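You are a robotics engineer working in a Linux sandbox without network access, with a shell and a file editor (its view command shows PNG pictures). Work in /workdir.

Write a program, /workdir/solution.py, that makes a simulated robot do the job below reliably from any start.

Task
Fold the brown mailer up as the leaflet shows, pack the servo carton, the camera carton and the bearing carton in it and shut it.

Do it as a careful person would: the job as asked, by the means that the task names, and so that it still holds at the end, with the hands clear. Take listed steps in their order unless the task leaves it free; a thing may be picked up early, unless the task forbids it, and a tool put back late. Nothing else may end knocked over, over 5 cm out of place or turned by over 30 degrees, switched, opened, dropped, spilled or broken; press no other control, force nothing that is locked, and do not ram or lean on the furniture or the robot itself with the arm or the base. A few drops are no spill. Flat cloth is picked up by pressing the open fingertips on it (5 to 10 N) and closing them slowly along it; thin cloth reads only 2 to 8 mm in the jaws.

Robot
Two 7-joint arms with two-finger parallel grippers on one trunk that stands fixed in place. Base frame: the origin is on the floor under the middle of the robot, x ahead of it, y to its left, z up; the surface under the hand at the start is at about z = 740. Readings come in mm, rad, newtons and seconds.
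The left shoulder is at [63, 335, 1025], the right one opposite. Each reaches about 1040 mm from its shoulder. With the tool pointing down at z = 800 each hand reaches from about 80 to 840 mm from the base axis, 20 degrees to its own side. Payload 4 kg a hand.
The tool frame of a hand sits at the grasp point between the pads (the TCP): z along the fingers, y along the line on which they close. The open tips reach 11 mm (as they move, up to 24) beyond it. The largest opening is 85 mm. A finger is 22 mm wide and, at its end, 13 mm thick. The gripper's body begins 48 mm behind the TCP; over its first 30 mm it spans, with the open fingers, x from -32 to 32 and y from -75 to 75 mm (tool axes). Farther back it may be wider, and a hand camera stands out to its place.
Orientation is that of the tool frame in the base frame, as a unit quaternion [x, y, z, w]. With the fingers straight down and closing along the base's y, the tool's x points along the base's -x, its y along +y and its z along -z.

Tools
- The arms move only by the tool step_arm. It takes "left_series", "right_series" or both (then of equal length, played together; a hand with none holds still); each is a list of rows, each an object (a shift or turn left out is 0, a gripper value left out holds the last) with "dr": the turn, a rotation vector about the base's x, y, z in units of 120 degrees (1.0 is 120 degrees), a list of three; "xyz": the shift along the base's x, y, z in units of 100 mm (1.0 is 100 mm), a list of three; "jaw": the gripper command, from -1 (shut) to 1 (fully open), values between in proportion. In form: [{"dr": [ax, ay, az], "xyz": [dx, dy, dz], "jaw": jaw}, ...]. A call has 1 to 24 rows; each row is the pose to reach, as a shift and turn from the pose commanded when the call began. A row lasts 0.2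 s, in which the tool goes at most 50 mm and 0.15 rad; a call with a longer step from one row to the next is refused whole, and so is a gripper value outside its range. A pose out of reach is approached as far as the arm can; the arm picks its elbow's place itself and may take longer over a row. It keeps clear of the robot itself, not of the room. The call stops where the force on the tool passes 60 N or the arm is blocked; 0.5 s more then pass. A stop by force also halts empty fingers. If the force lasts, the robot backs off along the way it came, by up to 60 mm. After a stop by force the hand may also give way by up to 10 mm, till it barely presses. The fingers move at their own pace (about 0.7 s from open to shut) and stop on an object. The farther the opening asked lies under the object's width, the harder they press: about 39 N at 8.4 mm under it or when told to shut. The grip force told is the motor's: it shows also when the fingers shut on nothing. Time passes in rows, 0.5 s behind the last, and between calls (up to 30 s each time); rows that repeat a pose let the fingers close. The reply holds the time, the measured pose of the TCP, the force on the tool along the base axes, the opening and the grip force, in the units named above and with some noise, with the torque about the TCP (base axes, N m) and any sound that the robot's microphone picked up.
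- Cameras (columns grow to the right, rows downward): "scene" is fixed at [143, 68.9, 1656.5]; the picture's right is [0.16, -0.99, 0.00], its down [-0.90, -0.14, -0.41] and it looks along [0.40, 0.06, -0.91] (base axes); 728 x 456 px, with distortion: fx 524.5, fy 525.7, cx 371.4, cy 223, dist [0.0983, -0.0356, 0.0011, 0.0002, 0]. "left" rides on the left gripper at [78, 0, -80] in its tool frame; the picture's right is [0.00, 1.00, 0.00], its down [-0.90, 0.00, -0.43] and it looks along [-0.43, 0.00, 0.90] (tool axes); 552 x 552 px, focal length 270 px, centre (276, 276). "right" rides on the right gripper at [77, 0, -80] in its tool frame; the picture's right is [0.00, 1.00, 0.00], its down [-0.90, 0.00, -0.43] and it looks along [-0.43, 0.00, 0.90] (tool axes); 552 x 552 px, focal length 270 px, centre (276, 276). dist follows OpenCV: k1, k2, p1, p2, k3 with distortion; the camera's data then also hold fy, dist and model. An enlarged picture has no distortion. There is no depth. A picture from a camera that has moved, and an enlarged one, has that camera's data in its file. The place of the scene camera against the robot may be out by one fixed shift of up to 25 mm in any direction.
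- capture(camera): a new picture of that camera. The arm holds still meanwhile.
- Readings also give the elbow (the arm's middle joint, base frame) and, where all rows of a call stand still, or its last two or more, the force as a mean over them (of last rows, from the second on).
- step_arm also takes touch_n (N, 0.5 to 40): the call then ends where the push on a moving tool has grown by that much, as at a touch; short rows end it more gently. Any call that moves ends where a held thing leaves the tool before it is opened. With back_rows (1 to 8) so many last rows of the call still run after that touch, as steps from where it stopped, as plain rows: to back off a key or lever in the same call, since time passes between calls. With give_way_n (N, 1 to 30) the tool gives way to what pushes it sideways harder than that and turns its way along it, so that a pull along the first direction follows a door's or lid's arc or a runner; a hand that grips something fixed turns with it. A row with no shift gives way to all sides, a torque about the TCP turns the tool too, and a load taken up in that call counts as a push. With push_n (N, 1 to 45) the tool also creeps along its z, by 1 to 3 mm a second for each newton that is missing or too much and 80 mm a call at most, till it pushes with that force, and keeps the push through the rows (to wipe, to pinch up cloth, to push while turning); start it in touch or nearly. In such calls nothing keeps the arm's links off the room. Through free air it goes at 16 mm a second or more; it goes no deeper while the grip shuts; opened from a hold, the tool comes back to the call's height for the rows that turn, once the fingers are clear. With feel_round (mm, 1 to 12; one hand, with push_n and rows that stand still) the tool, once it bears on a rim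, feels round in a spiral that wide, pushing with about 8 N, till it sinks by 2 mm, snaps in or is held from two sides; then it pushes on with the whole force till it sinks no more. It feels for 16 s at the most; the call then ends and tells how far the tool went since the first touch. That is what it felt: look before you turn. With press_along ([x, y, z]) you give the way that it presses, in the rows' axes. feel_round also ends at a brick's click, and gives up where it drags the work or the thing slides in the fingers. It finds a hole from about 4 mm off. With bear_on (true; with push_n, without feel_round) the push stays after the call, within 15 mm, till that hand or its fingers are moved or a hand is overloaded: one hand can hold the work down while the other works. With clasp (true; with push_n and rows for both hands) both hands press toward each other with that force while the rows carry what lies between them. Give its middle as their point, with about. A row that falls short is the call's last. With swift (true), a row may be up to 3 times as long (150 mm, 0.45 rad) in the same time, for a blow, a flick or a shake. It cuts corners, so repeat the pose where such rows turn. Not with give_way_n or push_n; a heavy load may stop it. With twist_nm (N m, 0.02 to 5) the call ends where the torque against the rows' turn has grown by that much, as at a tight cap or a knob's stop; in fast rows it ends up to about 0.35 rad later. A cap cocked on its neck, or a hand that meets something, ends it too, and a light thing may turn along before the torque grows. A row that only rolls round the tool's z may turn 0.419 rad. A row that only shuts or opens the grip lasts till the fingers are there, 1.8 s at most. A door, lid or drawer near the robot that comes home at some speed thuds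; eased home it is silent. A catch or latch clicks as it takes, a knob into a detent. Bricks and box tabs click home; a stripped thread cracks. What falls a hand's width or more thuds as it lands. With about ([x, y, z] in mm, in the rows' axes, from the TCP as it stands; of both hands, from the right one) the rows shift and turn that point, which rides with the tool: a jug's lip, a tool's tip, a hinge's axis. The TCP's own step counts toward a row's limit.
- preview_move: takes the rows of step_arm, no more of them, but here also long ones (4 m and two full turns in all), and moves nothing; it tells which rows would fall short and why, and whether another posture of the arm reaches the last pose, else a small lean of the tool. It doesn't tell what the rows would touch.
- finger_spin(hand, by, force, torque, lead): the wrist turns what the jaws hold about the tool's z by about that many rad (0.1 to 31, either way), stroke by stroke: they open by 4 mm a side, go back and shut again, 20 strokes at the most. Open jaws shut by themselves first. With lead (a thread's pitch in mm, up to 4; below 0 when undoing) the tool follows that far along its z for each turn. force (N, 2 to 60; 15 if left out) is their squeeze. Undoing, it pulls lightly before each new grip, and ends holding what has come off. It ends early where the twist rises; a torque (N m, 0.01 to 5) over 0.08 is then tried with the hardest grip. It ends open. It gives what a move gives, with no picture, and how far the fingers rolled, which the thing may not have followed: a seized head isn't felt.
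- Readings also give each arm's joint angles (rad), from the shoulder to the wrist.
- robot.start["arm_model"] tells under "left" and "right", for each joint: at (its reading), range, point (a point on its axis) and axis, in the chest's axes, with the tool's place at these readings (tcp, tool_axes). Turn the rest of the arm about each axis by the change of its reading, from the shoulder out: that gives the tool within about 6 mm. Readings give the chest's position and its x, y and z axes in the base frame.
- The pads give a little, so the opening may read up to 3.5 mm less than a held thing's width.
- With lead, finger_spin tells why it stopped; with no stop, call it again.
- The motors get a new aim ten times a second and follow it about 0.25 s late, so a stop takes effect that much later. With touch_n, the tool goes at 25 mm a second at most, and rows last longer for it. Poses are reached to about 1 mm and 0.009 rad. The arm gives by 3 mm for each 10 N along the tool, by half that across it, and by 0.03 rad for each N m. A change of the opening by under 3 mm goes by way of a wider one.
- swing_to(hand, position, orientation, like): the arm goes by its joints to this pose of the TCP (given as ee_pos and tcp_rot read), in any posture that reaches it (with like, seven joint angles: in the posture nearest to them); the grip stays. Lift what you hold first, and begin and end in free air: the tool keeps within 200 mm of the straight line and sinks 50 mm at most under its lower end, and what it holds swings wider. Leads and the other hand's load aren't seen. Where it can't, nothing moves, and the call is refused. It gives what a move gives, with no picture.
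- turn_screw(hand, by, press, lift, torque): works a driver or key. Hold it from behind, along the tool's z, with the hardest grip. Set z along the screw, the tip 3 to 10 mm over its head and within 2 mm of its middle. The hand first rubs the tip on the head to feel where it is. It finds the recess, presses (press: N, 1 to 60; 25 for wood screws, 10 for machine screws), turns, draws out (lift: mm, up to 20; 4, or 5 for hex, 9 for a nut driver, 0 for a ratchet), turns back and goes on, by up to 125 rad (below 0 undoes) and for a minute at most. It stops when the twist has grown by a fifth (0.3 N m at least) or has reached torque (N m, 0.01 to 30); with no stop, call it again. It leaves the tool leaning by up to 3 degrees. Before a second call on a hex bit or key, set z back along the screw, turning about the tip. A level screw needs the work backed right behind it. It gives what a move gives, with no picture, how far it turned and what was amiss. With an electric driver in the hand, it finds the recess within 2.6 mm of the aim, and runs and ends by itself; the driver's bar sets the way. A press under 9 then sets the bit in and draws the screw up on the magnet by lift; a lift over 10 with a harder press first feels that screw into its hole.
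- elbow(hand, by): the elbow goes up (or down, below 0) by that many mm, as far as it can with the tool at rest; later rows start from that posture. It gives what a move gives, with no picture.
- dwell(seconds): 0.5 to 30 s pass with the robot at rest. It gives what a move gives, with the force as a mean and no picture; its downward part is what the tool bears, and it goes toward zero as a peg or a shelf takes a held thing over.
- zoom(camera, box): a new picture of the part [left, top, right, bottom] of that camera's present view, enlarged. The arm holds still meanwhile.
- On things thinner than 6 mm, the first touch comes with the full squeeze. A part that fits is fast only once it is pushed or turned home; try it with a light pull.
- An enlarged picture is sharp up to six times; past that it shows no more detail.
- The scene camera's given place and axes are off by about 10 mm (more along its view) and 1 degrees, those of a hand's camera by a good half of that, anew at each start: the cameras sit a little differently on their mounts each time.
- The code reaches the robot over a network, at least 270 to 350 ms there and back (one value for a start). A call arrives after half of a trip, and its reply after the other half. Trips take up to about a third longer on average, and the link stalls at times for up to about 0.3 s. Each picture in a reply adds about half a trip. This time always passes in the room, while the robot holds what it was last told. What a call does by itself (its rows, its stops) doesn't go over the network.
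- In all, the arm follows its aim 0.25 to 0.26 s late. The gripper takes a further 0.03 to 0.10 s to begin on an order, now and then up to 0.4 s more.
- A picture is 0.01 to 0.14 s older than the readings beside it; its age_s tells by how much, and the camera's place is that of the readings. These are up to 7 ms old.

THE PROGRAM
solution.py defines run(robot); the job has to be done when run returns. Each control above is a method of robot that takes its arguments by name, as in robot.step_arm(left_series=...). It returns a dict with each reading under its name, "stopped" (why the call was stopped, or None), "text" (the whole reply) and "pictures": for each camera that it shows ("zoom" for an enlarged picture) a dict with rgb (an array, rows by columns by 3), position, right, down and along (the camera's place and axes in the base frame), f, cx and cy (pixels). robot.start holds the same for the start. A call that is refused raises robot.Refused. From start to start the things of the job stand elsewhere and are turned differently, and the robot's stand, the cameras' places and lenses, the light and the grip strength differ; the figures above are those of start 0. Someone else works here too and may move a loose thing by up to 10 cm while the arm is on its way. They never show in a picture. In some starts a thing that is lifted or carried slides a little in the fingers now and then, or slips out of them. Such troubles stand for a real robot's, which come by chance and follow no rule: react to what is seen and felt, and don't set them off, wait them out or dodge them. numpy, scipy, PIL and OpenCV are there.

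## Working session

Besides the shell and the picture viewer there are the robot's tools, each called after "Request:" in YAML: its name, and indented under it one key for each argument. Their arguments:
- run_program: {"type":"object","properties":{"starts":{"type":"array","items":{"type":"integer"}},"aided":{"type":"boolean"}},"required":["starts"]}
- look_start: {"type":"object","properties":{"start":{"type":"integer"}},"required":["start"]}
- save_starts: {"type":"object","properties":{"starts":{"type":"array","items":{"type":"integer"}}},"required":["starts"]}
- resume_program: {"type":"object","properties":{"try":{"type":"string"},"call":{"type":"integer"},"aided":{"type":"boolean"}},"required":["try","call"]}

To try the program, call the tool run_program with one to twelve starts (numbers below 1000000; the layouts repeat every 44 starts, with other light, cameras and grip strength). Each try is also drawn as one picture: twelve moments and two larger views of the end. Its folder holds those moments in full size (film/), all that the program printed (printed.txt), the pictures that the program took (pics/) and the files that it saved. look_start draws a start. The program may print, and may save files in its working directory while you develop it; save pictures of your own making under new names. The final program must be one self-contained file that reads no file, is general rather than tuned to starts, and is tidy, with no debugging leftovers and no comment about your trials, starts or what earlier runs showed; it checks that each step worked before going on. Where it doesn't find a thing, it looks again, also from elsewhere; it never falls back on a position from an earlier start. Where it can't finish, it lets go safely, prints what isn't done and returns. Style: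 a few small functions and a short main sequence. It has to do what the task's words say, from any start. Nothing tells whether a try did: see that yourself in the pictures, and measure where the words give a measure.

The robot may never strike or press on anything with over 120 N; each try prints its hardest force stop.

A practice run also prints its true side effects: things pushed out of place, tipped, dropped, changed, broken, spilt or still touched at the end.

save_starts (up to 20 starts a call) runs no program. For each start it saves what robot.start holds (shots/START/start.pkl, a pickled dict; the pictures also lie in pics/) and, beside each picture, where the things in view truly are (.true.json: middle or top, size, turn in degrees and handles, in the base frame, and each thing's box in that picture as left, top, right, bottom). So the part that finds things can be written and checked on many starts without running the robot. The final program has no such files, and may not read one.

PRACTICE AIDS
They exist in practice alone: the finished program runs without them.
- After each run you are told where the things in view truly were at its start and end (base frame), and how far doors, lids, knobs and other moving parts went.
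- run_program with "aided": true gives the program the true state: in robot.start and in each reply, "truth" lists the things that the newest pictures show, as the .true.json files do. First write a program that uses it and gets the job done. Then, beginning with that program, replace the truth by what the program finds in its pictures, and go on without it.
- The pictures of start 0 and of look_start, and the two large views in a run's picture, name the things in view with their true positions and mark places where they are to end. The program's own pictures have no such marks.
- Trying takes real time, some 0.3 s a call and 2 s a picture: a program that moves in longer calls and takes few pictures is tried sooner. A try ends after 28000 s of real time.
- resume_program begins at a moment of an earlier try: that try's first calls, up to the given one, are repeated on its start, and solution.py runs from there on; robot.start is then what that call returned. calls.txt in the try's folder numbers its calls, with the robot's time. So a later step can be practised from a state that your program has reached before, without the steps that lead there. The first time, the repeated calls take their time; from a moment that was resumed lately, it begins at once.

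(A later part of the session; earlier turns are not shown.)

View /workdir/dev/s.png

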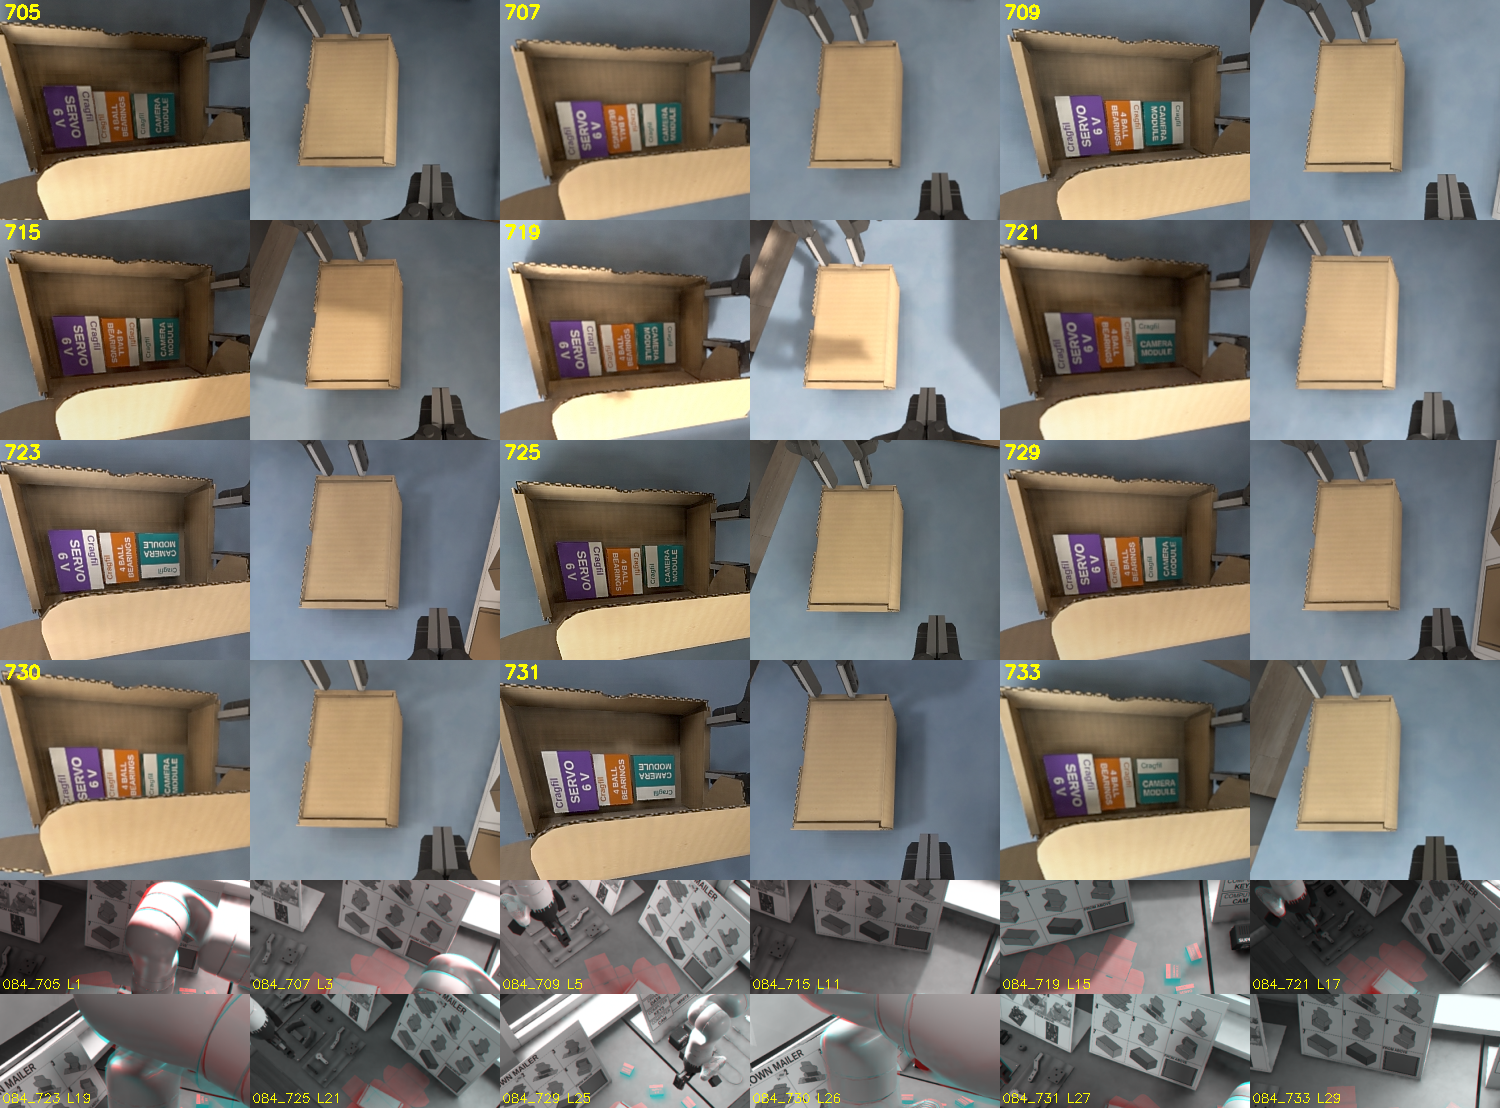

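Request:
run_program:
  starts: [734,736,737,738,739,742,744,747,724,732,746,713]

```text
start 734: the program ran to its end; ended at 1427 s after 662 calls; force stops 0; side effects: none; picture: runs/085_start734/film.png
truly, at the start (base frame, mm): brown mailer middle [389.0, 200.0, 741.0], turned -102.0 degrees; servo carton middle [575.0, 24.0, 750.0], turned 80.0 degrees; brown mailer inside top [393.0, 199.0, 742.0], turned -102.0 degrees; camera carton middle [517.0, -84.0, 748.0], turned -168.0 degrees; bearing carton middle [394.0, -68.0, 748.0], turned 114.0 degrees; brown mailer right inner wall middle [352.0, 21.0, 741.0], turned to -0.0 degrees (shut 90.0, open 0.0); brown mailer right back ear middle [446.0, 79.0, 741.0], turned to 0.0 degrees (shut 90.0, open 0.0); brown mailer right wall top middle [359.0, 53.0, 741.0], turned to -0.0 degrees (shut 90.0, open 0.0); brown mailer right lid wing middle [528.0, 69.0, 741.0], turned to 0.0 degrees (shut 90.0, open 0.0); brown mailer right outer wall middle [365.0, 85.0, 741.0], turned to -0.0 degrees (shut 90.0, open 0.0); brown mailer left back ear middle [490.0, 288.0, 741.0], turned to 0.0 degrees (shut 90.0, open 0.0); brown mailer left outer wall middle [414.0, 315.0, 741.0], turned to -0.0 degrees (shut 90.0, open 0.0); brown mailer left wall top middle [420.0, 347.0, 741.0], turned to -0.0 degrees (shut 90.0, open 0.0); brown mailer left inner wall middle [427.0, 379.0, 741.0], turned to -0.0 degrees (shut 90.0, open 0.0); blue plug middle [528.0, -285.0, 745.0], turned -90.0 degrees; brown mailer back wall middle [469.0, 183.0, 741.0], turned to -0.0 degrees (shut 90.0, open 0.0)
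truly, at the end (base frame, mm): brown mailer middle [499.0, 190.0, 741.0], turned -83.0 degrees; pin cap middle [345.0, 518.0, 752.0], turned 90.0 degrees; pin cap middle [410.0, 518.0, 752.0], turned 90.0 degrees; claw link middle [345.0, 595.0, 757.0], turned -90.0 degrees; gear arm middle [410.0, 595.0, 757.0], turned -90.0 degrees; parts board middle [460.0, 570.0, 747.0], turned -90.0 degrees; brown mailer left wall top middle [488.0, 274.0, 802.0], turned to 87.5 degrees (shut 90.0, open 0.0); gear cover middle [538.0, 528.0, 756.0], turned -90.0 degrees; brown mailer right wall top middle [510.0, 106.0, 802.0], turned to 84.3 degrees (shut 90.0, open 0.0); brown mailer left front ear middle [460.0, 270.0, 770.0], turned to 89.4 degrees (shut 90.0, open 0.0); brown mailer left outer wall middle [488.0, 277.0, 772.0], turned to 89.6 degrees (shut 90.0, open 0.0); right claw finger middle [532.0, 612.0, 764.0], turned -90.0 degrees; brown mailer right front ear middle [482.0, 103.0, 770.0], turned to 89.5 degrees (shut 90.0, open 0.0); brown mailer left lid wing middle [491.0, 266.0, 778.0], turned to 92.8 degrees (shut 90.0, open 0.0); brown mailer left inner wall middle [489.0, 271.0, 773.0], turned to 91.8 degrees (shut 90.0, open 0.0); brown mailer right outer wall middle [510.0, 104.0, 772.0], turned to 89.6 degrees (shut 90.0, open 0.0)
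truly, parts that move: brown mailer right inner wall turns from 90 (shut) to 0 (open) degrees: -0 at the start, -0 to 125.9 on the way, 95 at the end; brown mailer right back ear turns from 90 (shut) to 0 (open) degrees: 0 at the start, -7.3 to 149.6 on the way, 89.5 at the end; brown mailer right wall top turns from 90 (shut) to 0 (open) degrees: -0 at the start, -3.2 to 89.8 on the way, 84.3 at the end; brown mailer right lid wing turns from 90 (shut) to 0 (open) degrees: 0 at the start, 0 to 165 on the way, 93.5 at the end; brown mailer right outer wall turns from 90 (shut) to 0 (open) degrees: -0 at the start, -0.1 to 90.5 on the way, 89.6 at the end; brown mailer left back ear turns from 90 (shut) to 0 (open) degrees: 0 at the start, -1 to 150.8 on the way, 90 at the end; brown mailer left outer wall turns from 90 (shut) to 0 (open) degrees: -0 at the start, -0.1 to 90.6 on the way, 89.6 at the end; brown mailer left wall top turns from 90 (shut) to 0 (open) degrees: -0 at the start, -3.1 to 87.9 on the way, 87.5 at the end
fold_ear: the mailer has slid away
The mailer is folded, packed and shut.

start 736: the program ran to its end; ended at 1297 s after 598 calls; force stops 0; side effects: none; picture: runs/085_start736/film.png
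truly, at the start (base frame, mm): brown mailer middle [447.0, 180.0, 741.0], turned -90.0 degrees; servo carton middle [475.0, -77.0, 750.0], turned -174.0 degrees; brown mailer inside top [451.0, 180.0, 742.0], turned -90.0 degrees; camera carton middle [509.0, -145.0, 748.0], turned -85.0 degrees; bearing carton middle [554.0, -27.0, 748.0], turned 16.0 degrees; brown mailer left back ear middle [526.0, 287.0, 741.0], turned to 0.0 degrees (shut 90.0, open 0.0); brown mailer left lid wing middle [609.0, 281.0, 741.0], turned to 0.0 degrees (shut 90.0, open 0.0); brown mailer left outer wall middle [446.0, 297.0, 741.0], turned to -0.0 degrees (shut 90.0, open 0.0); brown mailer left wall top middle [446.0, 330.0, 741.0], turned to -0.0 degrees (shut 90.0, open 0.0); brown mailer back wall middle [529.0, 180.0, 741.0], turned to -0.0 degrees (shut 90.0, open 0.0); brown mailer left inner wall middle [446.0, 363.0, 741.0], turned to -0.0 degrees (shut 90.0, open 0.0); brown mailer lid middle [609.0, 181.0, 741.0], turned to -0.0 degrees (shut 90.0, open 0.0); brown mailer tuck flap middle [686.0, 182.0, 741.0], turned to -0.0 degrees (shut 90.0, open 0.0); brown mailer left front ear middle [366.0, 286.0, 741.0], turned to -0.0 degrees (shut 90.0, open 0.0); leaflet middle [815.0, 238.0, 873.0], turned -91.0 degrees; gear cover middle [538.0, 528.0, 756.0], turned -90.0 degrees
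truly, at the end (base frame, mm): brown mailer middle [499.0, 194.0, 741.0], turned -83.0 degrees; pin cap middle [345.0, 518.0, 752.0], turned 90.0 degrees; pin cap middle [410.0, 518.0, 752.0], turned 90.0 degrees; claw link middle [345.0, 595.0, 757.0], turned -90.0 degrees; gear arm middle [410.0, 595.0, 757.0], turned -90.0 degrees; parts board middle [460.0, 570.0, 747.0], turned -90.0 degrees; brown mailer left wall top middle [489.0, 278.0, 802.0], turned to 83.5 degrees (shut 90.0, open 0.0); gear cover middle [538.0, 528.0, 756.0], turned -90.0 degrees; brown mailer right wall top middle [510.0, 110.0, 802.0], turned to 84.9 degrees (shut 90.0, open 0.0); brown mailer left front ear middle [461.0, 275.0, 770.0], turned to 89.5 degrees (shut 90.0, open 0.0); brown mailer left outer wall middle [489.0, 281.0, 772.0], turned to 89.6 degrees (shut 90.0, open 0.0); brown mailer left lid wing middle [492.0, 271.0, 778.0], turned to 91.5 degrees (shut 90.0, open 0.0); brown mailer left inner wall middle [490.0, 275.0, 773.0], turned to 95.8 degrees (shut 90.0, open 0.0); right claw finger middle [532.0, 612.0, 764.0], turned -90.0 degrees; brown mailer right front ear middle [481.0, 107.0, 770.0], turned to 89.5 degrees (shut 90.0, open 0.0); brown mailer right outer wall middle [510.0, 108.0, 772.0], turned to 89.6 degrees (shut 90.0, open 0.0)
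truly, parts that move: brown mailer left back ear turns from 90 (shut) to 0 (open) degrees: 0 at the start, -1 to 150.7 on the way, 90.1 at the end; brown mailer left lid wing turns from 90 (shut) to 0 (open) degrees: 0 at the start, 0 to 166.1 on the way, 91.5 at the end; brown mailer left outer wall turns from 90 (shut) to 0 (open) degrees: -0 at the start, -0.1 to 90.6 on the way, 89.6 at the end; brown mailer left wall top turns from 90 (shut) to 0 (open) degrees: -0 at the start, -3.3 to 87.6 on the way, 83.5 at the end; brown mailer back wall turns from 90 (shut) to 0 (open) degrees: -0 at the start, -0.1 to 92.4 on the way, 90.1 at the end; brown mailer left inner wall turns from 90 (shut) to 0 (open) degrees: -0 at the start, -0 to 125.8 on the way, 95.8 at the end; brown mailer lid turns from 90 (shut) to 0 (open) degrees: -0 at the start, -4.3 to 91.6 on the way, 91.5 at the end; brown mailer tuck flap turns from 90 (shut) to 0 (open) degrees: -0 at the start, -36.9 to 119.2 on the way, 88 at the end
The mailer is folded, packed and shut.

start 737: the program ran to its end; ended at 1299 s after 612 calls; force stops 0; side effects: none; picture: runs/085_start737/film.png
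truly, at the start (base frame, mm): brown mailer middle [380.0, 164.0, 741.0], turned -53.0 degrees; servo carton middle [588.0, 31.0, 750.0], turned 139.0 degrees; brown mailer inside top [383.0, 167.0, 742.0], turned -53.0 degrees; camera carton middle [274.0, -94.0, 748.0], turned -125.0 degrees; bearing carton middle [418.0, -82.0, 748.0], turned -117.0 degrees; brown mailer lid middle [508.0, 262.0, 741.0], turned to -0.0 degrees (shut 90.0, open 0.0); brown mailer back wall middle [445.0, 214.0, 741.0], turned to -0.0 degrees (shut 90.0, open 0.0); brown mailer left lid wing middle [448.0, 342.0, 741.0], turned to 0.0 degrees (shut 90.0, open 0.0); brown mailer left back ear middle [379.0, 298.0, 741.0], turned to 0.0 degrees (shut 90.0, open 0.0); brown mailer tuck flap middle [569.0, 309.0, 741.0], turned to -0.0 degrees (shut 90.0, open 0.0); brown mailer right lid wing middle [569.0, 183.0, 741.0], turned to 0.0 degrees (shut 90.0, open 0.0); brown mailer right back ear middle [508.0, 128.0, 741.0], turned to 0.0 degrees (shut 90.0, open 0.0); brown mailer left outer wall middle [309.0, 258.0, 741.0], turned to -0.0 degrees (shut 90.0, open 0.0); brown mailer left wall top middle [289.0, 284.0, 741.0], turned to -0.0 degrees (shut 90.0, open 0.0); brown mailer right outer wall middle [451.0, 71.0, 741.0], turned to -0.0 degrees (shut 90.0, open 0.0); leaflet middle [762.0, 244.0, 873.0], turned -92.0 degrees
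truly, at the end (base frame, mm): brown mailer middle [498.0, 193.0, 741.0], turned -83.0 degrees; pin cap middle [360.0, 518.0, 752.0], turned 90.0 degrees; pin cap middle [295.0, 518.0, 752.0], turned 90.0 degrees; gear arm middle [360.0, 595.0, 757.0], turned -90.0 degrees; gear cover middle [488.0, 528.0, 756.0], turned -90.0 degrees; parts board middle [410.0, 570.0, 747.0], turned -90.0 degrees; claw link middle [295.0, 595.0, 757.0], turned -90.0 degrees; brown mailer left wall top middle [488.0, 276.0, 802.0], turned to 83.0 degrees (shut 90.0, open 0.0); right claw finger middle [482.0, 612.0, 764.0], turned -90.0 degrees; brown mailer right wall top middle [508.0, 109.0, 802.0], turned to 86.6 degrees (shut 90.0, open 0.0); brown mailer left front ear middle [459.0, 273.0, 770.0], turned to 89.4 degrees (shut 90.0, open 0.0); brown mailer left outer wall middle [487.0, 279.0, 772.0], turned to 89.6 degrees (shut 90.0, open 0.0); brown mailer left lid wing middle [489.0, 269.0, 778.0], turned to 90.2 degrees (shut 90.0, open 0.0); brown mailer left inner wall middle [488.0, 273.0, 773.0], turned to 96.2 degrees (shut 90.0, open 0.0); brown mailer right front ear middle [480.0, 105.0, 770.0], turned to 89.4 degrees (shut 90.0, open 0.0); blue plug middle [479.0, -285.0, 745.0], turned -90.0 degrees
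truly, parts that move: brown mailer lid turns from 90 (shut) to 0 (open) degrees: -0 at the start, -0.1 to 90.7 on the way, 90.7 at the end; brown mailer back wall turns from 90 (shut) to 0 (open) degrees: -0 at the start, -0.1 to 92.4 on the way, 90.8 at the end; brown mailer left lid wing turns from 90 (shut) to 0 (open) degrees: 0 at the start, 0 to 164.3 on the way, 90.2 at the end; brown mailer left back ear turns from 90 (shut) to 0 (open) degrees: 0 at the start, -1 to 147.1 on the way, 91.1 at the end; brown mailer tuck flap turns from 90 (shut) to 0 (open) degrees: -0 at the start, -35.9 to 115.4 on the way, 88.9 at the end; brown mailer right lid wing turns from 90 (shut) to 0 (open) degrees: 0 at the start, 0 to 164 on the way, 90.1 at the end; brown mailer right back ear turns from 90 (shut) to 0 (open) degrees: 0 at the start, -7.9 to 147.1 on the way, 89.5 at the end; brown mailer left outer wall turns from 90 (shut) to 0 (open) degrees: -0 at the start, -0.1 to 90.6 on the way, 89.6 at the end
The mailer is folded, packed and shut.

start 738: the program ran to its end; ended at 1342 s after 597 calls; force stops 0; side effects: none; picture: runs/085_start738/film.png
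truly, at the start (base frame, mm): brown mailer middle [436.0, 99.0, 741.0], turned -116.0 degrees; servo carton middle [475.0, -104.0, 750.0], turned -82.0 degrees; brown mailer inside top [440.0, 97.0, 742.0], turned -116.0 degrees; camera carton middle [385.0, -193.0, 748.0], turned 73.0 degrees; bearing carton middle [516.0, -205.0, 748.0], turned -120.0 degrees; brown mailer front wall middle [364.0, 135.0, 741.0], turned to 0.0 degrees (shut 90.0, open 0.0); brown mailer back wall middle [509.0, 62.0, 741.0], turned to -0.0 degrees (shut 90.0, open 0.0); brown mailer left outer wall middle [488.0, 204.0, 741.0], turned to -0.0 degrees (shut 90.0, open 0.0); brown mailer left front ear middle [412.0, 230.0, 741.0], turned to -0.0 degrees (shut 90.0, open 0.0); brown mailer left back ear middle [555.0, 159.0, 741.0], turned to 0.0 degrees (shut 90.0, open 0.0); brown mailer left wall top middle [503.0, 233.0, 741.0], turned to -0.0 degrees (shut 90.0, open 0.0); blue plug middle [529.0, -385.0, 745.0], turned -90.0 degrees; brown mailer right outer wall middle [384.0, -7.0, 741.0], turned to -0.0 degrees (shut 90.0, open 0.0); brown mailer right front ear middle [317.0, 38.0, 741.0], turned to -0.0 degrees (shut 90.0, open 0.0); brown mailer right back ear middle [461.0, -32.0, 741.0], turned to 0.0 degrees (shut 90.0, open 0.0); brown mailer left inner wall middle [517.0, 262.0, 741.0], turned to -0.0 degrees (shut 90.0, open 0.0)
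truly, at the end (base frame, mm): brown mailer middle [473.0, 144.0, 741.0], turned -79.0 degrees; brown mailer right wall top middle [489.0, 61.0, 802.0], turned to 88.2 degrees (shut 90.0, open 0.0); parts board middle [460.0, 470.0, 747.0], turned -90.0 degrees; brown mailer right front ear middle [461.0, 55.0, 770.0], turned to 89.4 degrees (shut 90.0, open 0.0); brown mailer right outer wall middle [490.0, 58.0, 772.0], turned to 89.5 degrees (shut 90.0, open 0.0); brown mailer right lid wing middle [489.0, 68.0, 777.0], turned to 90.3 degrees (shut 90.0, open 0.0); brown mailer right inner wall middle [489.0, 64.0, 772.0], turned to 91.1 degrees (shut 90.0, open 0.0); gear cover middle [538.0, 428.0, 756.0], turned -90.0 degrees; brown mailer left wall top middle [456.0, 226.0, 802.0], turned to 84.9 degrees (shut 90.0, open 0.0); brown mailer lid middle [474.0, 144.0, 800.0], turned to 91.9 degrees (shut 90.0, open 0.0); brown mailer front wall middle [423.0, 133.0, 771.0], turned to 90.2 degrees (shut 90.0, open 0.0); brown mailer tuck flap middle [425.0, 134.0, 771.0], turned to 87.6 degrees (shut 90.0, open 0.0); brown mailer left outer wall middle [455.0, 229.0, 772.0], turned to 89.6 degrees (shut 90.0, open 0.0); brown mailer left front ear middle [428.0, 221.0, 770.0], turned to 89.4 degrees (shut 90.0, open 0.0); brown mailer left inner wall middle [457.0, 223.0, 773.0], turned to 94.4 degrees (shut 90.0, open 0.0); brown mailer back wall middle [523.0, 154.0, 772.0], turned to 90.3 degrees (shut 90.0, open 0.0)
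truly, parts that move: brown mailer front wall turns from 90 (shut) to 0 (open) degrees: 0 at the start, 0 to 142.2 on the way, 90.2 at the end; brown mailer back wall turns from 90 (shut) to 0 (open) degrees: -0 at the start, -0.1 to 92.4 on the way, 90.3 at the end; brown mailer left outer wall turns from 90 (shut) to 0 (open) degrees: -0 at the start, -0.1 to 90.6 on the way, 89.6 at the end; brown mailer left front ear turns from 90 (shut) to 0 (open) degrees: -0 at the start, -7.8 to 150.2 on the way, 89.4 at the end; brown mailer left back ear turns from 90 (shut) to 0 (open) degrees: 0 at the start, -0.9 to 146.5 on the way, 91.2 at the end; brown mailer left wall top turns from 90 (shut) to 0 (open) degrees: -0 at the start, -3.3 to 87.5 on the way, 84.9 at the end; brown mailer right outer wall turns from 90 (shut) to 0 (open) degrees: -0 at the start, -1.1 to 90.5 on the way, 89.5 at the end; brown mailer right front ear turns from 90 (shut) to 0 (open) degrees: -0 at the start, -7.8 to 150.7 on the way, 89.4 at the end
The mailer is folded, packed and shut.

start 739: the program ran to its end; ended at 1263 s after 613 calls; force stops 0; side effects: none; picture: runs/085_start739/film.png
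truly, at the start (base frame, mm): brown mailer middle [512.0, 99.0, 741.0], turned -45.0 degrees; servo carton middle [505.0, -205.0, 750.0], turned -123.0 degrees; brown mailer inside top [515.0, 102.0, 742.0], turned -45.0 degrees; camera carton middle [615.0, -122.0, 748.0], turned -143.0 degrees; bearing carton middle [510.0, -118.0, 748.0], turned -81.0 degrees; brown mailer left back ear middle [493.0, 231.0, 741.0], turned to 0.0 degrees (shut 90.0, open 0.0); brown mailer left outer wall middle [429.0, 182.0, 741.0], turned to -0.0 degrees (shut 90.0, open 0.0); brown mailer left lid wing middle [556.0, 284.0, 741.0], turned to 0.0 degrees (shut 90.0, open 0.0); brown mailer left wall top middle [405.0, 205.0, 741.0], turned to -0.0 degrees (shut 90.0, open 0.0); brown mailer back wall middle [570.0, 157.0, 741.0], turned to -0.0 degrees (shut 90.0, open 0.0); brown mailer left inner wall middle [382.0, 228.0, 741.0], turned to -0.0 degrees (shut 90.0, open 0.0); pin cap middle [460.0, 368.0, 752.0], turned 90.0 degrees; brown mailer lid middle [626.0, 214.0, 741.0], turned to -0.0 degrees (shut 90.0, open 0.0); brown mailer left front ear middle [380.0, 118.0, 741.0], turned to -0.0 degrees (shut 90.0, open 0.0); pin cap middle [395.0, 368.0, 752.0], turned 90.0 degrees; gear cover middle [588.0, 378.0, 756.0], turned -90.0 degrees
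truly, at the end (base frame, mm): brown mailer right wall top middle [489.0, 20.0, 802.0], turned to 85.4 degrees (shut 90.0, open 0.0); brown mailer right front ear middle [460.0, 14.0, 770.0], turned to 89.4 degrees (shut 90.0, open 0.0); brown mailer right lid wing middle [488.0, 27.0, 778.0], turned to 89.0 degrees (shut 90.0, open 0.0); brown mailer right outer wall middle [489.0, 17.0, 772.0], turned to 89.6 degrees (shut 90.0, open 0.0); brown mailer right inner wall middle [488.0, 23.0, 773.0], turned to 93.8 degrees (shut 90.0, open 0.0); brown mailer lid middle [472.0, 103.0, 800.0], turned to 91.0 degrees (shut 90.0, open 0.0); parts board middle [510.0, 420.0, 747.0], turned -90.0 degrees; brown mailer front wall middle [421.0, 92.0, 771.0], turned to 89.6 degrees (shut 90.0, open 0.0); brown mailer tuck flap middle [424.0, 93.0, 772.0], turned to 88.6 degrees (shut 90.0, open 0.0); gear cover middle [588.0, 378.0, 756.0], turned -90.0 degrees; brown mailer back wall middle [522.0, 113.0, 772.0], turned to 90.8 degrees (shut 90.0, open 0.0); brown mailer left wall top middle [455.0, 186.0, 802.0], turned to 81.2 degrees (shut 90.0, open 0.0); brown mailer left lid wing middle [457.0, 179.0, 778.0], turned to 89.0 degrees (shut 90.0, open 0.0); brown mailer left front ear middle [427.0, 180.0, 770.0], turned to 89.4 degrees (shut 90.0, open 0.0); brown mailer left inner wall middle [456.0, 182.0, 773.0], turned to 98.0 degrees (shut 90.0, open 0.0); brown mailer left outer wall middle [454.0, 188.0, 772.0], turned to 89.6 degrees (shut 90.0, open 0.0)
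truly, parts that move: brown mailer left back ear turns from 90 (shut) to 0 (open) degrees: 0 at the start, -1 to 146.3 on the way, 89.5 at the end; brown mailer left outer wall turns from 90 (shut) to 0 (open) degrees: -0 at the start, -0 to 90.5 on the way, 89.6 at the end; brown mailer left lid wing turns from 90 (shut) to 0 (open) degrees: 0 at the start, 0 to 161.8 on the way, 89 at the end; brown mailer left wall top turns from 90 (shut) to 0 (open) degrees: -0 at the start, -2.8 to 84.5 on the way, 81.2 at the end; brown mailer back wall turns from 90 (shut) to 0 (open) degrees: -0 at the start, -0.1 to 92.4 on the way, 90.8 at the end; brown mailer left inner wall turns from 90 (shut) to 0 (open) degrees: -0 at the start, -0 to 126.2 on the way, 98 at the end; brown mailer lid turns from 90 (shut) to 0 (open) degrees: -0 at the start, -0 to 91.1 on the way, 91 at the end; brown mailer left front ear turns from 90 (shut) to 0 (open) degrees: -0 at the start, -3.2 to 147.2 on the way, 89.4 at the end
The mailer is folded, packed and shut.

start 742: the program ran to its end; ended at 1339 s after 608 calls; force stops 1, the hardest at 60 N; side effects: none; picture: runs/085_start742/film.png
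truly, at the start (base frame, mm): brown mailer middle [447.0, 71.0, 741.0], turned -74.0 degrees; servo carton middle [470.0, -198.0, 750.0], turned -14.0 degrees; brown mailer inside top [450.0, 72.0, 742.0], turned -74.0 degrees; camera carton middle [765.0, -127.0, 748.0], turned 114.0 degrees; bearing carton middle [591.0, -87.0, 748.0], turned -78.0 degrees; brown mailer back wall middle [525.0, 94.0, 741.0], turned to -0.0 degrees (shut 90.0, open 0.0); brown mailer left back ear middle [493.0, 196.0, 741.0], turned to 0.0 degrees (shut 90.0, open 0.0); blue plug middle [578.0, -385.0, 745.0], turned -90.0 degrees; brown mailer lid middle [602.0, 116.0, 741.0], turned to -0.0 degrees (shut 90.0, open 0.0); brown mailer left lid wing middle [574.0, 212.0, 741.0], turned to 0.0 degrees (shut 90.0, open 0.0); brown mailer left outer wall middle [414.0, 184.0, 741.0], turned to -0.0 degrees (shut 90.0, open 0.0); brown mailer left wall top middle [404.0, 215.0, 741.0], turned to -0.0 degrees (shut 90.0, open 0.0); blue lead middle [471.0, -415.0, 742.0]; blue plug middle [578.0, -445.0, 745.0], turned -90.0 degrees; brown mailer tuck flap middle [675.0, 138.0, 741.0], turned to -0.0 degrees (shut 90.0, open 0.0); brown mailer right back ear middle [553.0, -9.0, 741.0], turned to 0.0 degrees (shut 90.0, open 0.0)
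truly, at the end (base frame, mm): brown mailer middle [468.0, 141.0, 741.0], turned -79.0 degrees; claw link middle [395.0, 495.0, 757.0], turned -90.0 degrees; pin cap middle [395.0, 418.0, 752.0], turned 90.0 degrees; gear arm middle [460.0, 495.0, 757.0], turned -90.0 degrees; pin cap middle [460.0, 418.0, 752.0], turned 90.0 degrees; brown mailer right wall top middle [484.0, 58.0, 802.0], turned to 87.8 degrees (shut 90.0, open 0.0); brown mailer right front ear middle [455.0, 52.0, 770.0], turned to 89.4 degrees (shut 90.0, open 0.0); parts board middle [510.0, 470.0, 747.0], turned -90.0 degrees; brown mailer right lid wing middle [483.0, 65.0, 778.0], turned to 90.2 degrees (shut 90.0, open 0.0); brown mailer right outer wall middle [484.0, 55.0, 772.0], turned to 89.6 degrees (shut 90.0, open 0.0); brown mailer right inner wall middle [483.0, 61.0, 773.0], turned to 91.5 degrees (shut 90.0, open 0.0); brown mailer left wall top middle [453.0, 224.0, 802.0], turned to 83.2 degrees (shut 90.0, open 0.0); brown mailer lid middle [468.0, 141.0, 800.0], turned to 90.6 degrees (shut 90.0, open 0.0); right claw finger middle [582.0, 512.0, 764.0], turned -90.0 degrees; brown mailer front wall middle [417.0, 131.0, 771.0], turned to 89.2 degrees (shut 90.0, open 0.0); brown mailer tuck flap middle [420.0, 132.0, 772.0], turned to 89.0 degrees (shut 90.0, open 0.0)
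truly, parts that move: brown mailer back wall turns from 90 (shut) to 0 (open) degrees: -0 at the start, -0.1 to 92.4 on the way, 91.2 at the end; brown mailer left back ear turns from 90 (shut) to 0 (open) degrees: 0 at the start, -1 to 148.7 on the way, 90.8 at the end; brown mailer lid turns from 90 (shut) to 0 (open) degrees: -0 at the start, -0.1 to 91.2 on the way, 90.6 at the end; brown mailer left lid wing turns from 90 (shut) to 0 (open) degrees: 0 at the start, 0 to 164 on the way, 90.3 at the end; brown mailer left outer wall turns from 90 (shut) to 0 (open) degrees: -0 at the start, -0.1 to 90.5 on the way, 89.6 at the end; brown mailer left wall top turns from 90 (shut) to 0 (open) degrees: -0 at the start, -3 to 87.5 on the way, 83.2 at the end; brown mailer tuck flap turns from 90 (shut) to 0 (open) degrees: -0 at the start, -36.1 to 114.5 on the way, 89 at the end; brown mailer right back ear turns from 90 (shut) to 0 (open) degrees: 0 at the start, -8.9 to 146.3 on the way, 89.5 at the end
The mailer is folded, packed and shut.

start 744: the program ran to its end; ended at 1290 s after 590 calls; force stops 0; side effects: none; picture: runs/085_start744/film.png
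truly, at the start (base frame, mm): brown mailer middle [414.0, 84.0, 741.0], turned -71.0 degrees; servo carton middle [384.0, -111.0, 750.0], turned -22.0 degrees; brown mailer inside top [418.0, 85.0, 742.0], turned -71.0 degrees; camera carton middle [666.0, -98.0, 748.0], turned -101.0 degrees; bearing carton middle [603.0, -172.0, 748.0], turned 38.0 degrees; blue lead middle [471.0, -415.0, 742.0]; brown mailer left back ear middle [455.0, 211.0, 741.0], turned to 0.0 degrees (shut 90.0, open 0.0); blue plug middle [579.0, -385.0, 745.0], turned -90.0 degrees; brown mailer left outer wall middle [376.0, 195.0, 741.0], turned to -0.0 degrees (shut 90.0, open 0.0); brown mailer back wall middle [492.0, 111.0, 741.0], turned to -0.0 degrees (shut 90.0, open 0.0); brown mailer left wall top middle [365.0, 226.0, 741.0], turned to -0.0 degrees (shut 90.0, open 0.0); brown mailer right inner wall middle [474.0, -89.0, 741.0], turned to -0.0 degrees (shut 90.0, open 0.0); brown mailer left lid wing middle [535.0, 231.0, 741.0], turned to 0.0 degrees (shut 90.0, open 0.0); brown mailer left inner wall middle [355.0, 257.0, 741.0], turned to -0.0 degrees (shut 90.0, open 0.0); brown mailer left front ear middle [304.0, 159.0, 741.0], turned to -0.0 degrees (shut 90.0, open 0.0); brown mailer lid middle [567.0, 137.0, 741.0], turned to -0.0 degrees (shut 90.0, open 0.0)
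truly, at the end (base frame, mm): brown mailer middle [473.0, 143.0, 741.0], turned -78.0 degrees; claw link middle [395.0, 495.0, 757.0], turned -90.0 degrees; pin cap middle [395.0, 418.0, 752.0], turned 90.0 degrees; gear arm middle [460.0, 495.0, 757.0], turned -90.0 degrees; pin cap middle [460.0, 418.0, 752.0], turned 90.0 degrees; brown mailer right wall top middle [490.0, 60.0, 802.0], turned to 84.8 degrees (shut 90.0, open 0.0); brown mailer right front ear middle [462.0, 54.0, 770.0], turned to 89.5 degrees (shut 90.0, open 0.0); parts board middle [510.0, 470.0, 747.0], turned -90.0 degrees; brown mailer right outer wall middle [491.0, 57.0, 772.0], turned to 89.6 degrees (shut 90.0, open 0.0); brown mailer right lid wing middle [490.0, 68.0, 778.0], turned to 91.3 degrees (shut 90.0, open 0.0); brown mailer right inner wall middle [490.0, 63.0, 773.0], turned to 94.5 degrees (shut 90.0, open 0.0); brown mailer left wall top middle [456.0, 226.0, 802.0], turned to 84.9 degrees (shut 90.0, open 0.0); right claw finger middle [582.0, 512.0, 764.0], turned -90.0 degrees; brown mailer lid middle [475.0, 143.0, 800.0], turned to 92.1 degrees (shut 90.0, open 0.0); brown mailer front wall middle [423.0, 133.0, 771.0], turned to 90.5 degrees (shut 90.0, open 0.0); gear cover middle [588.0, 428.0, 756.0], turned -90.0 degrees
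truly, parts that move: brown mailer left back ear turns from 90 (shut) to 0 (open) degrees: 0 at the start, -0.9 to 150.5 on the way, 91.1 at the end; brown mailer left outer wall turns from 90 (shut) to 0 (open) degrees: -0 at the start, -0.1 to 90.6 on the way, 89.6 at the end; brown mailer back wall turns from 90 (shut) to 0 (open) degrees: -0 at the start, -0 to 92.4 on the way, 89.9 at the end; brown mailer left wall top turns from 90 (shut) to 0 (open) degrees: -0 at the start, -3.7 to 88.4 on the way, 84.9 at the end; brown mailer right inner wall turns from 90 (shut) to 0 (open) degrees: -0 at the start, -0 to 126.4 on the way, 94.5 at the end; brown mailer left lid wing turns from 90 (shut) to 0 (open) degrees: 0 at the start, 0 to 166 on the way, 91.9 at the end; brown mailer left inner wall turns from 90 (shut) to 0 (open) degrees: -0 at the start, -0 to 125.9 on the way, 94.4 at the end; brown mailer left front ear turns from 90 (shut) to 0 (open) degrees: -0 at the start, -14.4 to 149.8 on the way, 89.4 at the end
The mailer is folded, packed and shut.

start 747: the program ran to its end; ended at 1386 s after 637 calls; force stops 0; side effects: none; picture: runs/085_start747/film.png
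truly, at the start (base frame, mm): brown mailer middle [438.0, 196.0, 741.0], turned -77.0 degrees; servo carton middle [563.0, -21.0, 750.0], turned -115.0 degrees; brown mailer inside top [442.0, 197.0, 742.0], turned -77.0 degrees; camera carton middle [697.0, 122.0, 748.0], turned -16.0 degrees; bearing carton middle [671.0, 11.0, 748.0], turned -73.0 degrees; brown mailer right inner wall middle [481.0, 18.0, 741.0], turned to -0.0 degrees (shut 90.0, open 0.0); brown mailer left back ear middle [492.0, 318.0, 741.0], turned to 0.0 degrees (shut 90.0, open 0.0); brown mailer back wall middle [518.0, 214.0, 741.0], turned to -0.0 degrees (shut 90.0, open 0.0); brown mailer right wall top middle [473.0, 49.0, 741.0], turned to -0.0 degrees (shut 90.0, open 0.0); brown mailer left outer wall middle [411.0, 310.0, 741.0], turned to -0.0 degrees (shut 90.0, open 0.0); brown mailer left wall top middle [404.0, 342.0, 741.0], turned to -0.0 degrees (shut 90.0, open 0.0); brown mailer right outer wall middle [466.0, 81.0, 741.0], turned to -0.0 degrees (shut 90.0, open 0.0); brown mailer left lid wing middle [573.0, 330.0, 741.0], turned to 0.0 degrees (shut 90.0, open 0.0); brown mailer right front ear middle [385.0, 73.0, 741.0], turned to -0.0 degrees (shut 90.0, open 0.0); brown mailer lid middle [596.0, 233.0, 741.0], turned to -0.0 degrees (shut 90.0, open 0.0); brown mailer left inner wall middle [396.0, 374.0, 741.0], turned to -0.0 degrees (shut 90.0, open 0.0)
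truly, at the end (base frame, mm): pin cap middle [445.0, 568.0, 752.0], turned 90.0 degrees; brown mailer left wall top middle [487.0, 274.0, 802.0], turned to 87.6 degrees (shut 90.0, open 0.0); pin cap middle [510.0, 568.0, 752.0], turned 90.0 degrees; claw link middle [445.0, 645.0, 757.0], turned -90.0 degrees; brown mailer right wall top middle [514.0, 108.0, 802.0], turned to 84.3 degrees (shut 90.0, open 0.0); brown mailer left front ear middle [458.0, 270.0, 770.0], turned to 89.4 degrees (shut 90.0, open 0.0); brown mailer left outer wall middle [486.0, 277.0, 772.0], turned to 89.5 degrees (shut 90.0, open 0.0); brown mailer left lid wing middle [488.0, 268.0, 777.0], turned to 89.1 degrees (shut 90.0, open 0.0); brown mailer left inner wall middle [487.0, 271.0, 773.0], turned to 91.7 degrees (shut 90.0, open 0.0); brown mailer right front ear middle [485.0, 103.0, 770.0], turned to 89.4 degrees (shut 90.0, open 0.0); gear arm middle [510.0, 645.0, 757.0], turned -90.0 degrees; brown mailer right outer wall middle [514.0, 105.0, 772.0], turned to 89.6 degrees (shut 90.0, open 0.0); brown mailer right lid wing middle [513.0, 115.0, 777.0], turned to 89.6 degrees (shut 90.0, open 0.0); brown mailer right inner wall middle [513.0, 111.0, 773.0], turned to 95.0 degrees (shut 90.0, open 0.0); blue lead middle [521.0, -265.0, 742.0]; parts board middle [560.0, 620.0, 747.0], turned -90.0 degrees
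truly, parts that move: brown mailer right inner wall turns from 90 (shut) to 0 (open) degrees: -0 at the start, -0 to 125.7 on the way, 95 at the end; brown mailer left back ear turns from 90 (shut) to 0 (open) degrees: 0 at the start, -0.9 to 145.6 on the way, 89.4 at the end; brown mailer back wall turns from 90 (shut) to 0 (open) degrees: -0 at the start, -0.1 to 92.4 on the way, 91.2 at the end; brown mailer right wall top turns from 90 (shut) to 0 (open) degrees: -0 at the start, -2.9 to 89.5 on the way, 84.3 at the end; brown mailer left outer wall turns from 90 (shut) to 0 (open) degrees: -0 at the start, -0.1 to 90.5 on the way, 89.5 at the end; brown mailer left wall top turns from 90 (shut) to 0 (open) degrees: -0 at the start, -3.4 to 88.7 on the way, 87.6 at the end; brown mailer right outer wall turns from 90 (shut) to 0 (open) degrees: -0 at the start, -4.6 to 90.9 on the way, 89.6 at the end; brown mailer left lid wing turns from 90 (shut) to 0 (open) degrees: 0 at the start, 0 to 161 on the way, 89.1 at the end
square_ends: the left hand has slipped off the mailer
backing off: the left hand has slipped off the mailer
backing off: the left hand has slipped off the mailer
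The mailer is folded, packed and shut.

start 724: the program ran to its end; ended at 1339 s after 630 calls; force stops 1, the hardest at 60 N; side effects: none; picture: runs/085_start724/film.png
truly, at the start (base frame, mm): brown mailer middle [353.0, 103.0, 741.0], turned -56.0 degrees; servo carton middle [520.0, -96.0, 750.0], turned -19.0 degrees; brown mailer inside top [356.0, 105.0, 742.0], turned -56.0 degrees; camera carton middle [569.0, -3.0, 748.0], turned 44.0 degrees; bearing carton middle [298.0, -78.0, 748.0], turned 168.0 degrees; brown mailer right inner wall middle [455.0, -49.0, 741.0], turned to -0.0 degrees (shut 90.0, open 0.0); brown mailer right wall top middle [437.0, -22.0, 741.0], turned to -0.0 degrees (shut 90.0, open 0.0); brown mailer right outer wall middle [419.0, 5.0, 741.0], turned to -0.0 degrees (shut 90.0, open 0.0); brown mailer back wall middle [421.0, 148.0, 741.0], turned to -0.0 degrees (shut 90.0, open 0.0); brown mailer lid middle [487.0, 193.0, 741.0], turned to -0.0 degrees (shut 90.0, open 0.0); brown mailer right back ear middle [479.0, 59.0, 741.0], turned to 0.0 degrees (shut 90.0, open 0.0); blue plug middle [479.0, -335.0, 745.0], turned -90.0 degrees; brown mailer left back ear middle [360.0, 236.0, 741.0], turned to 0.0 degrees (shut 90.0, open 0.0); brown mailer right front ear middle [346.0, -30.0, 741.0], turned to -0.0 degrees (shut 90.0, open 0.0); brown mailer left lid wing middle [432.0, 276.0, 741.0], turned to 0.0 degrees (shut 90.0, open 0.0); brown mailer right lid wing middle [543.0, 111.0, 741.0], turned to 0.0 degrees (shut 90.0, open 0.0)
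truly, at the end (base frame, mm): pin cap middle [360.0, 468.0, 752.0], turned 90.0 degrees; gear arm middle [360.0, 545.0, 757.0], turned -90.0 degrees; pin cap middle [295.0, 468.0, 752.0], turned 90.0 degrees; brown mailer right wall top middle [478.0, 43.0, 802.0], turned to 83.9 degrees (shut 90.0, open 0.0); claw link middle [295.0, 545.0, 757.0], turned -90.0 degrees; parts board middle [410.0, 520.0, 747.0], turned -90.0 degrees; gear cover middle [488.0, 478.0, 756.0], turned -90.0 degrees; brown mailer right front ear middle [449.0, 39.0, 770.0], turned to 89.4 degrees (shut 90.0, open 0.0); right claw finger middle [482.0, 562.0, 764.0], turned -90.0 degrees; brown mailer right lid wing middle [477.0, 50.0, 778.0], turned to 89.9 degrees (shut 90.0, open 0.0); brown mailer right outer wall middle [478.0, 40.0, 772.0], turned to 89.6 degrees (shut 90.0, open 0.0); brown mailer right inner wall middle [477.0, 46.0, 773.0], turned to 95.3 degrees (shut 90.0, open 0.0); brown mailer lid middle [467.0, 127.0, 800.0], turned to 90.9 degrees (shut 90.0, open 0.0); brown mailer front wall middle [416.0, 120.0, 771.0], turned to 89.3 degrees (shut 90.0, open 0.0); brown mailer tuck flap middle [418.0, 120.0, 771.0], turned to 88.7 degrees (shut 90.0, open 0.0); brown mailer left wall top middle [456.0, 210.0, 802.0], turned to 83.4 degrees (shut 90.0, open 0.0)
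truly, parts that move: brown mailer right inner wall turns from 90 (shut) to 0 (open) degrees: -0 at the start, -0 to 127.4 on the way, 95.3 at the end; brown mailer right wall top turns from 90 (shut) to 0 (open) degrees: -0 at the start, -2.9 to 88.7 on the way, 83.9 at the end; brown mailer right outer wall turns from 90 (shut) to 0 (open) degrees: -0 at the start, -3.8 to 90.6 on the way, 89.6 at the end; brown mailer back wall turns from 90 (shut) to 0 (open) degrees: -0 at the start, -0.1 to 92.4 on the way, 91 at the end; brown mailer lid turns from 90 (shut) to 0 (open) degrees: -0 at the start, -0.2 to 91.3 on the way, 90.9 at the end; brown mailer right back ear turns from 90 (shut) to 0 (open) degrees: 0 at the start, -7.6 to 149 on the way, 89.4 at the end; brown mailer left back ear turns from 90 (shut) to 0 (open) degrees: 0 at the start, -1 to 149.2 on the way, 89.5 at the end; brown mailer right front ear turns from 90 (shut) to 0 (open) degrees: -0 at the start, -4.7 to 147.5 on the way, 89.4 at the end
The mailer is folded, packed and shut.

start 732: the program ran to its end; ended at 1317 s after 615 calls; force stops 1, the hardest at 60 N; side effects: none; picture: runs/085_start732/film.png
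truly, at the start (base frame, mm): brown mailer middle [341.0, 150.0, 741.0], turned -82.0 degrees; servo carton middle [405.0, -146.0, 750.0], turned -21.0 degrees; brown mailer inside top [345.0, 151.0, 742.0], turned -82.0 degrees; camera carton middle [543.0, -81.0, 748.0], turned -109.0 degrees; bearing carton middle [596.0, -161.0, 748.0], turned 108.0 degrees; blue plug middle [478.0, -385.0, 745.0], turned -90.0 degrees; blue plug middle [478.0, -445.0, 745.0], turned -90.0 degrees; blue lead middle [371.0, -415.0, 742.0]; wiring chart middle [746.0, -475.0, 864.0], turned -90.0 degrees; brown mailer left lid wing middle [488.0, 271.0, 741.0], turned to 0.0 degrees (shut 90.0, open 0.0); brown mailer lid middle [501.0, 172.0, 741.0], turned to -0.0 degrees (shut 90.0, open 0.0); brown mailer left back ear middle [406.0, 267.0, 741.0], turned to 0.0 degrees (shut 90.0, open 0.0); red plug middle [479.0, -524.0, 746.0], turned -90.0 degrees; brown mailer back wall middle [422.0, 161.0, 741.0], turned to -0.0 degrees (shut 90.0, open 0.0); brown mailer tuck flap middle [577.0, 183.0, 741.0], turned to -0.0 degrees (shut 90.0, open 0.0); gear cover middle [488.0, 428.0, 756.0], turned -90.0 degrees
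truly, at the end (base frame, mm): brown mailer middle [476.0, 141.0, 741.0], turned -79.0 degrees; gear arm middle [360.0, 495.0, 757.0], turned -90.0 degrees; pin cap middle [360.0, 418.0, 752.0], turned 90.0 degrees; claw link middle [295.0, 495.0, 757.0], turned -90.0 degrees; parts board middle [410.0, 470.0, 747.0], turned -90.0 degrees; pin cap middle [295.0, 418.0, 752.0], turned 90.0 degrees; right claw finger middle [482.0, 512.0, 764.0], turned -90.0 degrees; gear cover middle [488.0, 428.0, 756.0], turned -90.0 degrees; brown mailer right wall top middle [492.0, 58.0, 802.0], turned to 89.3 degrees (shut 90.0, open 0.0); brown mailer right front ear middle [464.0, 53.0, 770.0], turned to 89.4 degrees (shut 90.0, open 0.0); brown mailer right lid wing middle [491.0, 65.0, 778.0], turned to 89.6 degrees (shut 90.0, open 0.0); brown mailer right outer wall middle [493.0, 55.0, 772.0], turned to 89.5 degrees (shut 90.0, open 0.0); brown mailer right inner wall middle [492.0, 61.0, 772.0], turned to 90.0 degrees (shut 90.0, open 0.0); brown mailer left wall top middle [460.0, 224.0, 802.0], turned to 84.0 degrees (shut 90.0, open 0.0); brown mailer lid middle [476.0, 141.0, 801.0], turned to 89.9 degrees (shut 90.0, open 0.0); brown mailer tuck flap middle [428.0, 132.0, 773.0], turned to 89.7 degrees (shut 90.0, open 0.0)
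truly, parts that move: brown mailer left lid wing turns from 90 (shut) to 0 (open) degrees: 0 at the start, 0 to 164.3 on the way, 90.8 at the end; brown mailer lid turns from 90 (shut) to 0 (open) degrees: -0 at the start, -1.8 to 90.3 on the way, 89.9 at the end; brown mailer left back ear turns from 90 (shut) to 0 (open) degrees: 0 at the start, -0.9 to 149.3 on the way, 89.4 at the end; brown mailer back wall turns from 90 (shut) to 0 (open) degrees: -0 at the start, -0.1 to 142.3 on the way, 91.2 at the end; brown mailer tuck flap turns from 90 (shut) to 0 (open) degrees: -0 at the start, -36.2 to 116.1 on the way, 89.7 at the end; brown mailer left inner wall turns from 90 (shut) to 0 (open) degrees: -0 at the start, -0 to 125.1 on the way, 95.2 at the end; brown mailer right inner wall turns from 90 (shut) to 0 (open) degrees: -0 at the start, -0 to 127.2 on the way, 90 at the end; brown mailer right wall top turns from 90 (shut) to 0 (open) degrees: -0 at the start, -3.6 to 90.9 on the way, 89.3 at the end
The mailer is folded, packed and shut.

start 746: the program ran to its end; ended at 1324 s after 606 calls; force stops 0; side effects: none; picture: runs/085_start746/film.png
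truly, at the start (base frame, mm): brown mailer middle [404.0, 188.0, 741.0], turned -149.0 degrees; servo carton middle [348.0, -33.0, 750.0], turned -175.0 degrees; brown mailer inside top [406.0, 184.0, 742.0], turned -149.0 degrees; camera carton middle [495.0, -200.0, 748.0], turned 40.0 degrees; bearing carton middle [624.0, -100.0, 748.0], turned -43.0 degrees; brown mailer tuck flap middle [527.0, -16.0, 741.0], turned to -0.0 degrees (shut 90.0, open 0.0); brown mailer left front ear middle [455.0, 311.0, 741.0], turned to -0.0 degrees (shut 90.0, open 0.0); brown mailer left outer wall middle [505.0, 248.0, 741.0], turned to -0.0 degrees (shut 90.0, open 0.0); brown mailer left wall top middle [533.0, 265.0, 741.0], turned to -0.0 degrees (shut 90.0, open 0.0); brown mailer left inner wall middle [561.0, 282.0, 741.0], turned to -0.0 degrees (shut 90.0, open 0.0); brown mailer front wall middle [363.0, 257.0, 741.0], turned to 0.0 degrees (shut 90.0, open 0.0); brown mailer left back ear middle [537.0, 174.0, 741.0], turned to 0.0 degrees (shut 90.0, open 0.0); brown mailer right lid wing middle [402.0, -2.0, 741.0], turned to 0.0 degrees (shut 90.0, open 0.0); brown mailer lid middle [488.0, 49.0, 741.0], turned to -0.0 degrees (shut 90.0, open 0.0); brown mailer back wall middle [446.0, 118.0, 741.0], turned to -0.0 degrees (shut 90.0, open 0.0); pin cap middle [410.0, 468.0, 752.0], turned 90.0 degrees
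truly, at the end (base frame, mm): pin cap middle [345.0, 468.0, 752.0], turned 90.0 degrees; pin cap middle [410.0, 468.0, 752.0], turned 90.0 degrees; claw link middle [345.0, 545.0, 757.0], turned -90.0 degrees; gear arm middle [410.0, 545.0, 757.0], turned -90.0 degrees; brown mailer right wall top middle [489.0, 59.0, 802.0], turned to 86.0 degrees (shut 90.0, open 0.0); parts board middle [460.0, 520.0, 747.0], turned -90.0 degrees; brown mailer right front ear middle [460.0, 54.0, 770.0], turned to 89.4 degrees (shut 90.0, open 0.0); brown mailer right lid wing middle [488.0, 66.0, 778.0], turned to 89.5 degrees (shut 90.0, open 0.0); brown mailer right outer wall middle [490.0, 56.0, 772.0], turned to 89.6 degrees (shut 90.0, open 0.0); gear cover middle [538.0, 478.0, 756.0], turned -90.0 degrees; brown mailer right inner wall middle [488.0, 62.0, 773.0], turned to 93.3 degrees (shut 90.0, open 0.0); right claw finger middle [532.0, 562.0, 764.0], turned -90.0 degrees; brown mailer left wall top middle [457.0, 225.0, 802.0], turned to 84.6 degrees (shut 90.0, open 0.0); brown mailer lid middle [473.0, 142.0, 800.0], turned to 91.1 degrees (shut 90.0, open 0.0); brown mailer front wall middle [422.0, 132.0, 771.0], turned to 89.4 degrees (shut 90.0, open 0.0); brown mailer tuck flap middle [425.0, 133.0, 771.0], turned to 88.4 degrees (shut 90.0, open 0.0)
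truly, parts that move: brown mailer tuck flap turns from 90 (shut) to 0 (open) degrees: -0 at the start, -36.2 to 117.8 on the way, 88.4 at the end; brown mailer left front ear turns from 90 (shut) to 0 (open) degrees: -0 at the start, -10.6 to 150.2 on the way, 89.4 at the end; brown mailer left outer wall turns from 90 (shut) to 0 (open) degrees: -0 at the start, -0 to 90.6 on the way, 89.6 at the end; brown mailer left wall top turns from 90 (shut) to 0 (open) degrees: -0 at the start, -2.8 to 88.6 on the way, 84.6 at the end; brown mailer left inner wall turns from 90 (shut) to 0 (open) degrees: -0 at the start, -0 to 127.7 on the way, 94.7 at the end; brown mailer front wall turns from 90 (shut) to 0 (open) degrees: 0 at the start, 0 to 143.5 on the way, 89.4 at the end; brown mailer left back ear turns from 90 (shut) to 0 (open) degrees: 0 at the start, -0.9 to 150 on the way, 91.1 at the end; brown mailer right lid wing turns from 90 (shut) to 0 (open) degrees: 0 at the start, 0 to 162.5 on the way, 89.5 at the end
The mailer is folded, packed and shut.

start 713: the program ran to its end; ended at 1308 s after 630 calls; force stops 2, the hardest at 60 N; side effects: none; picture: runs/085_start713/film.png
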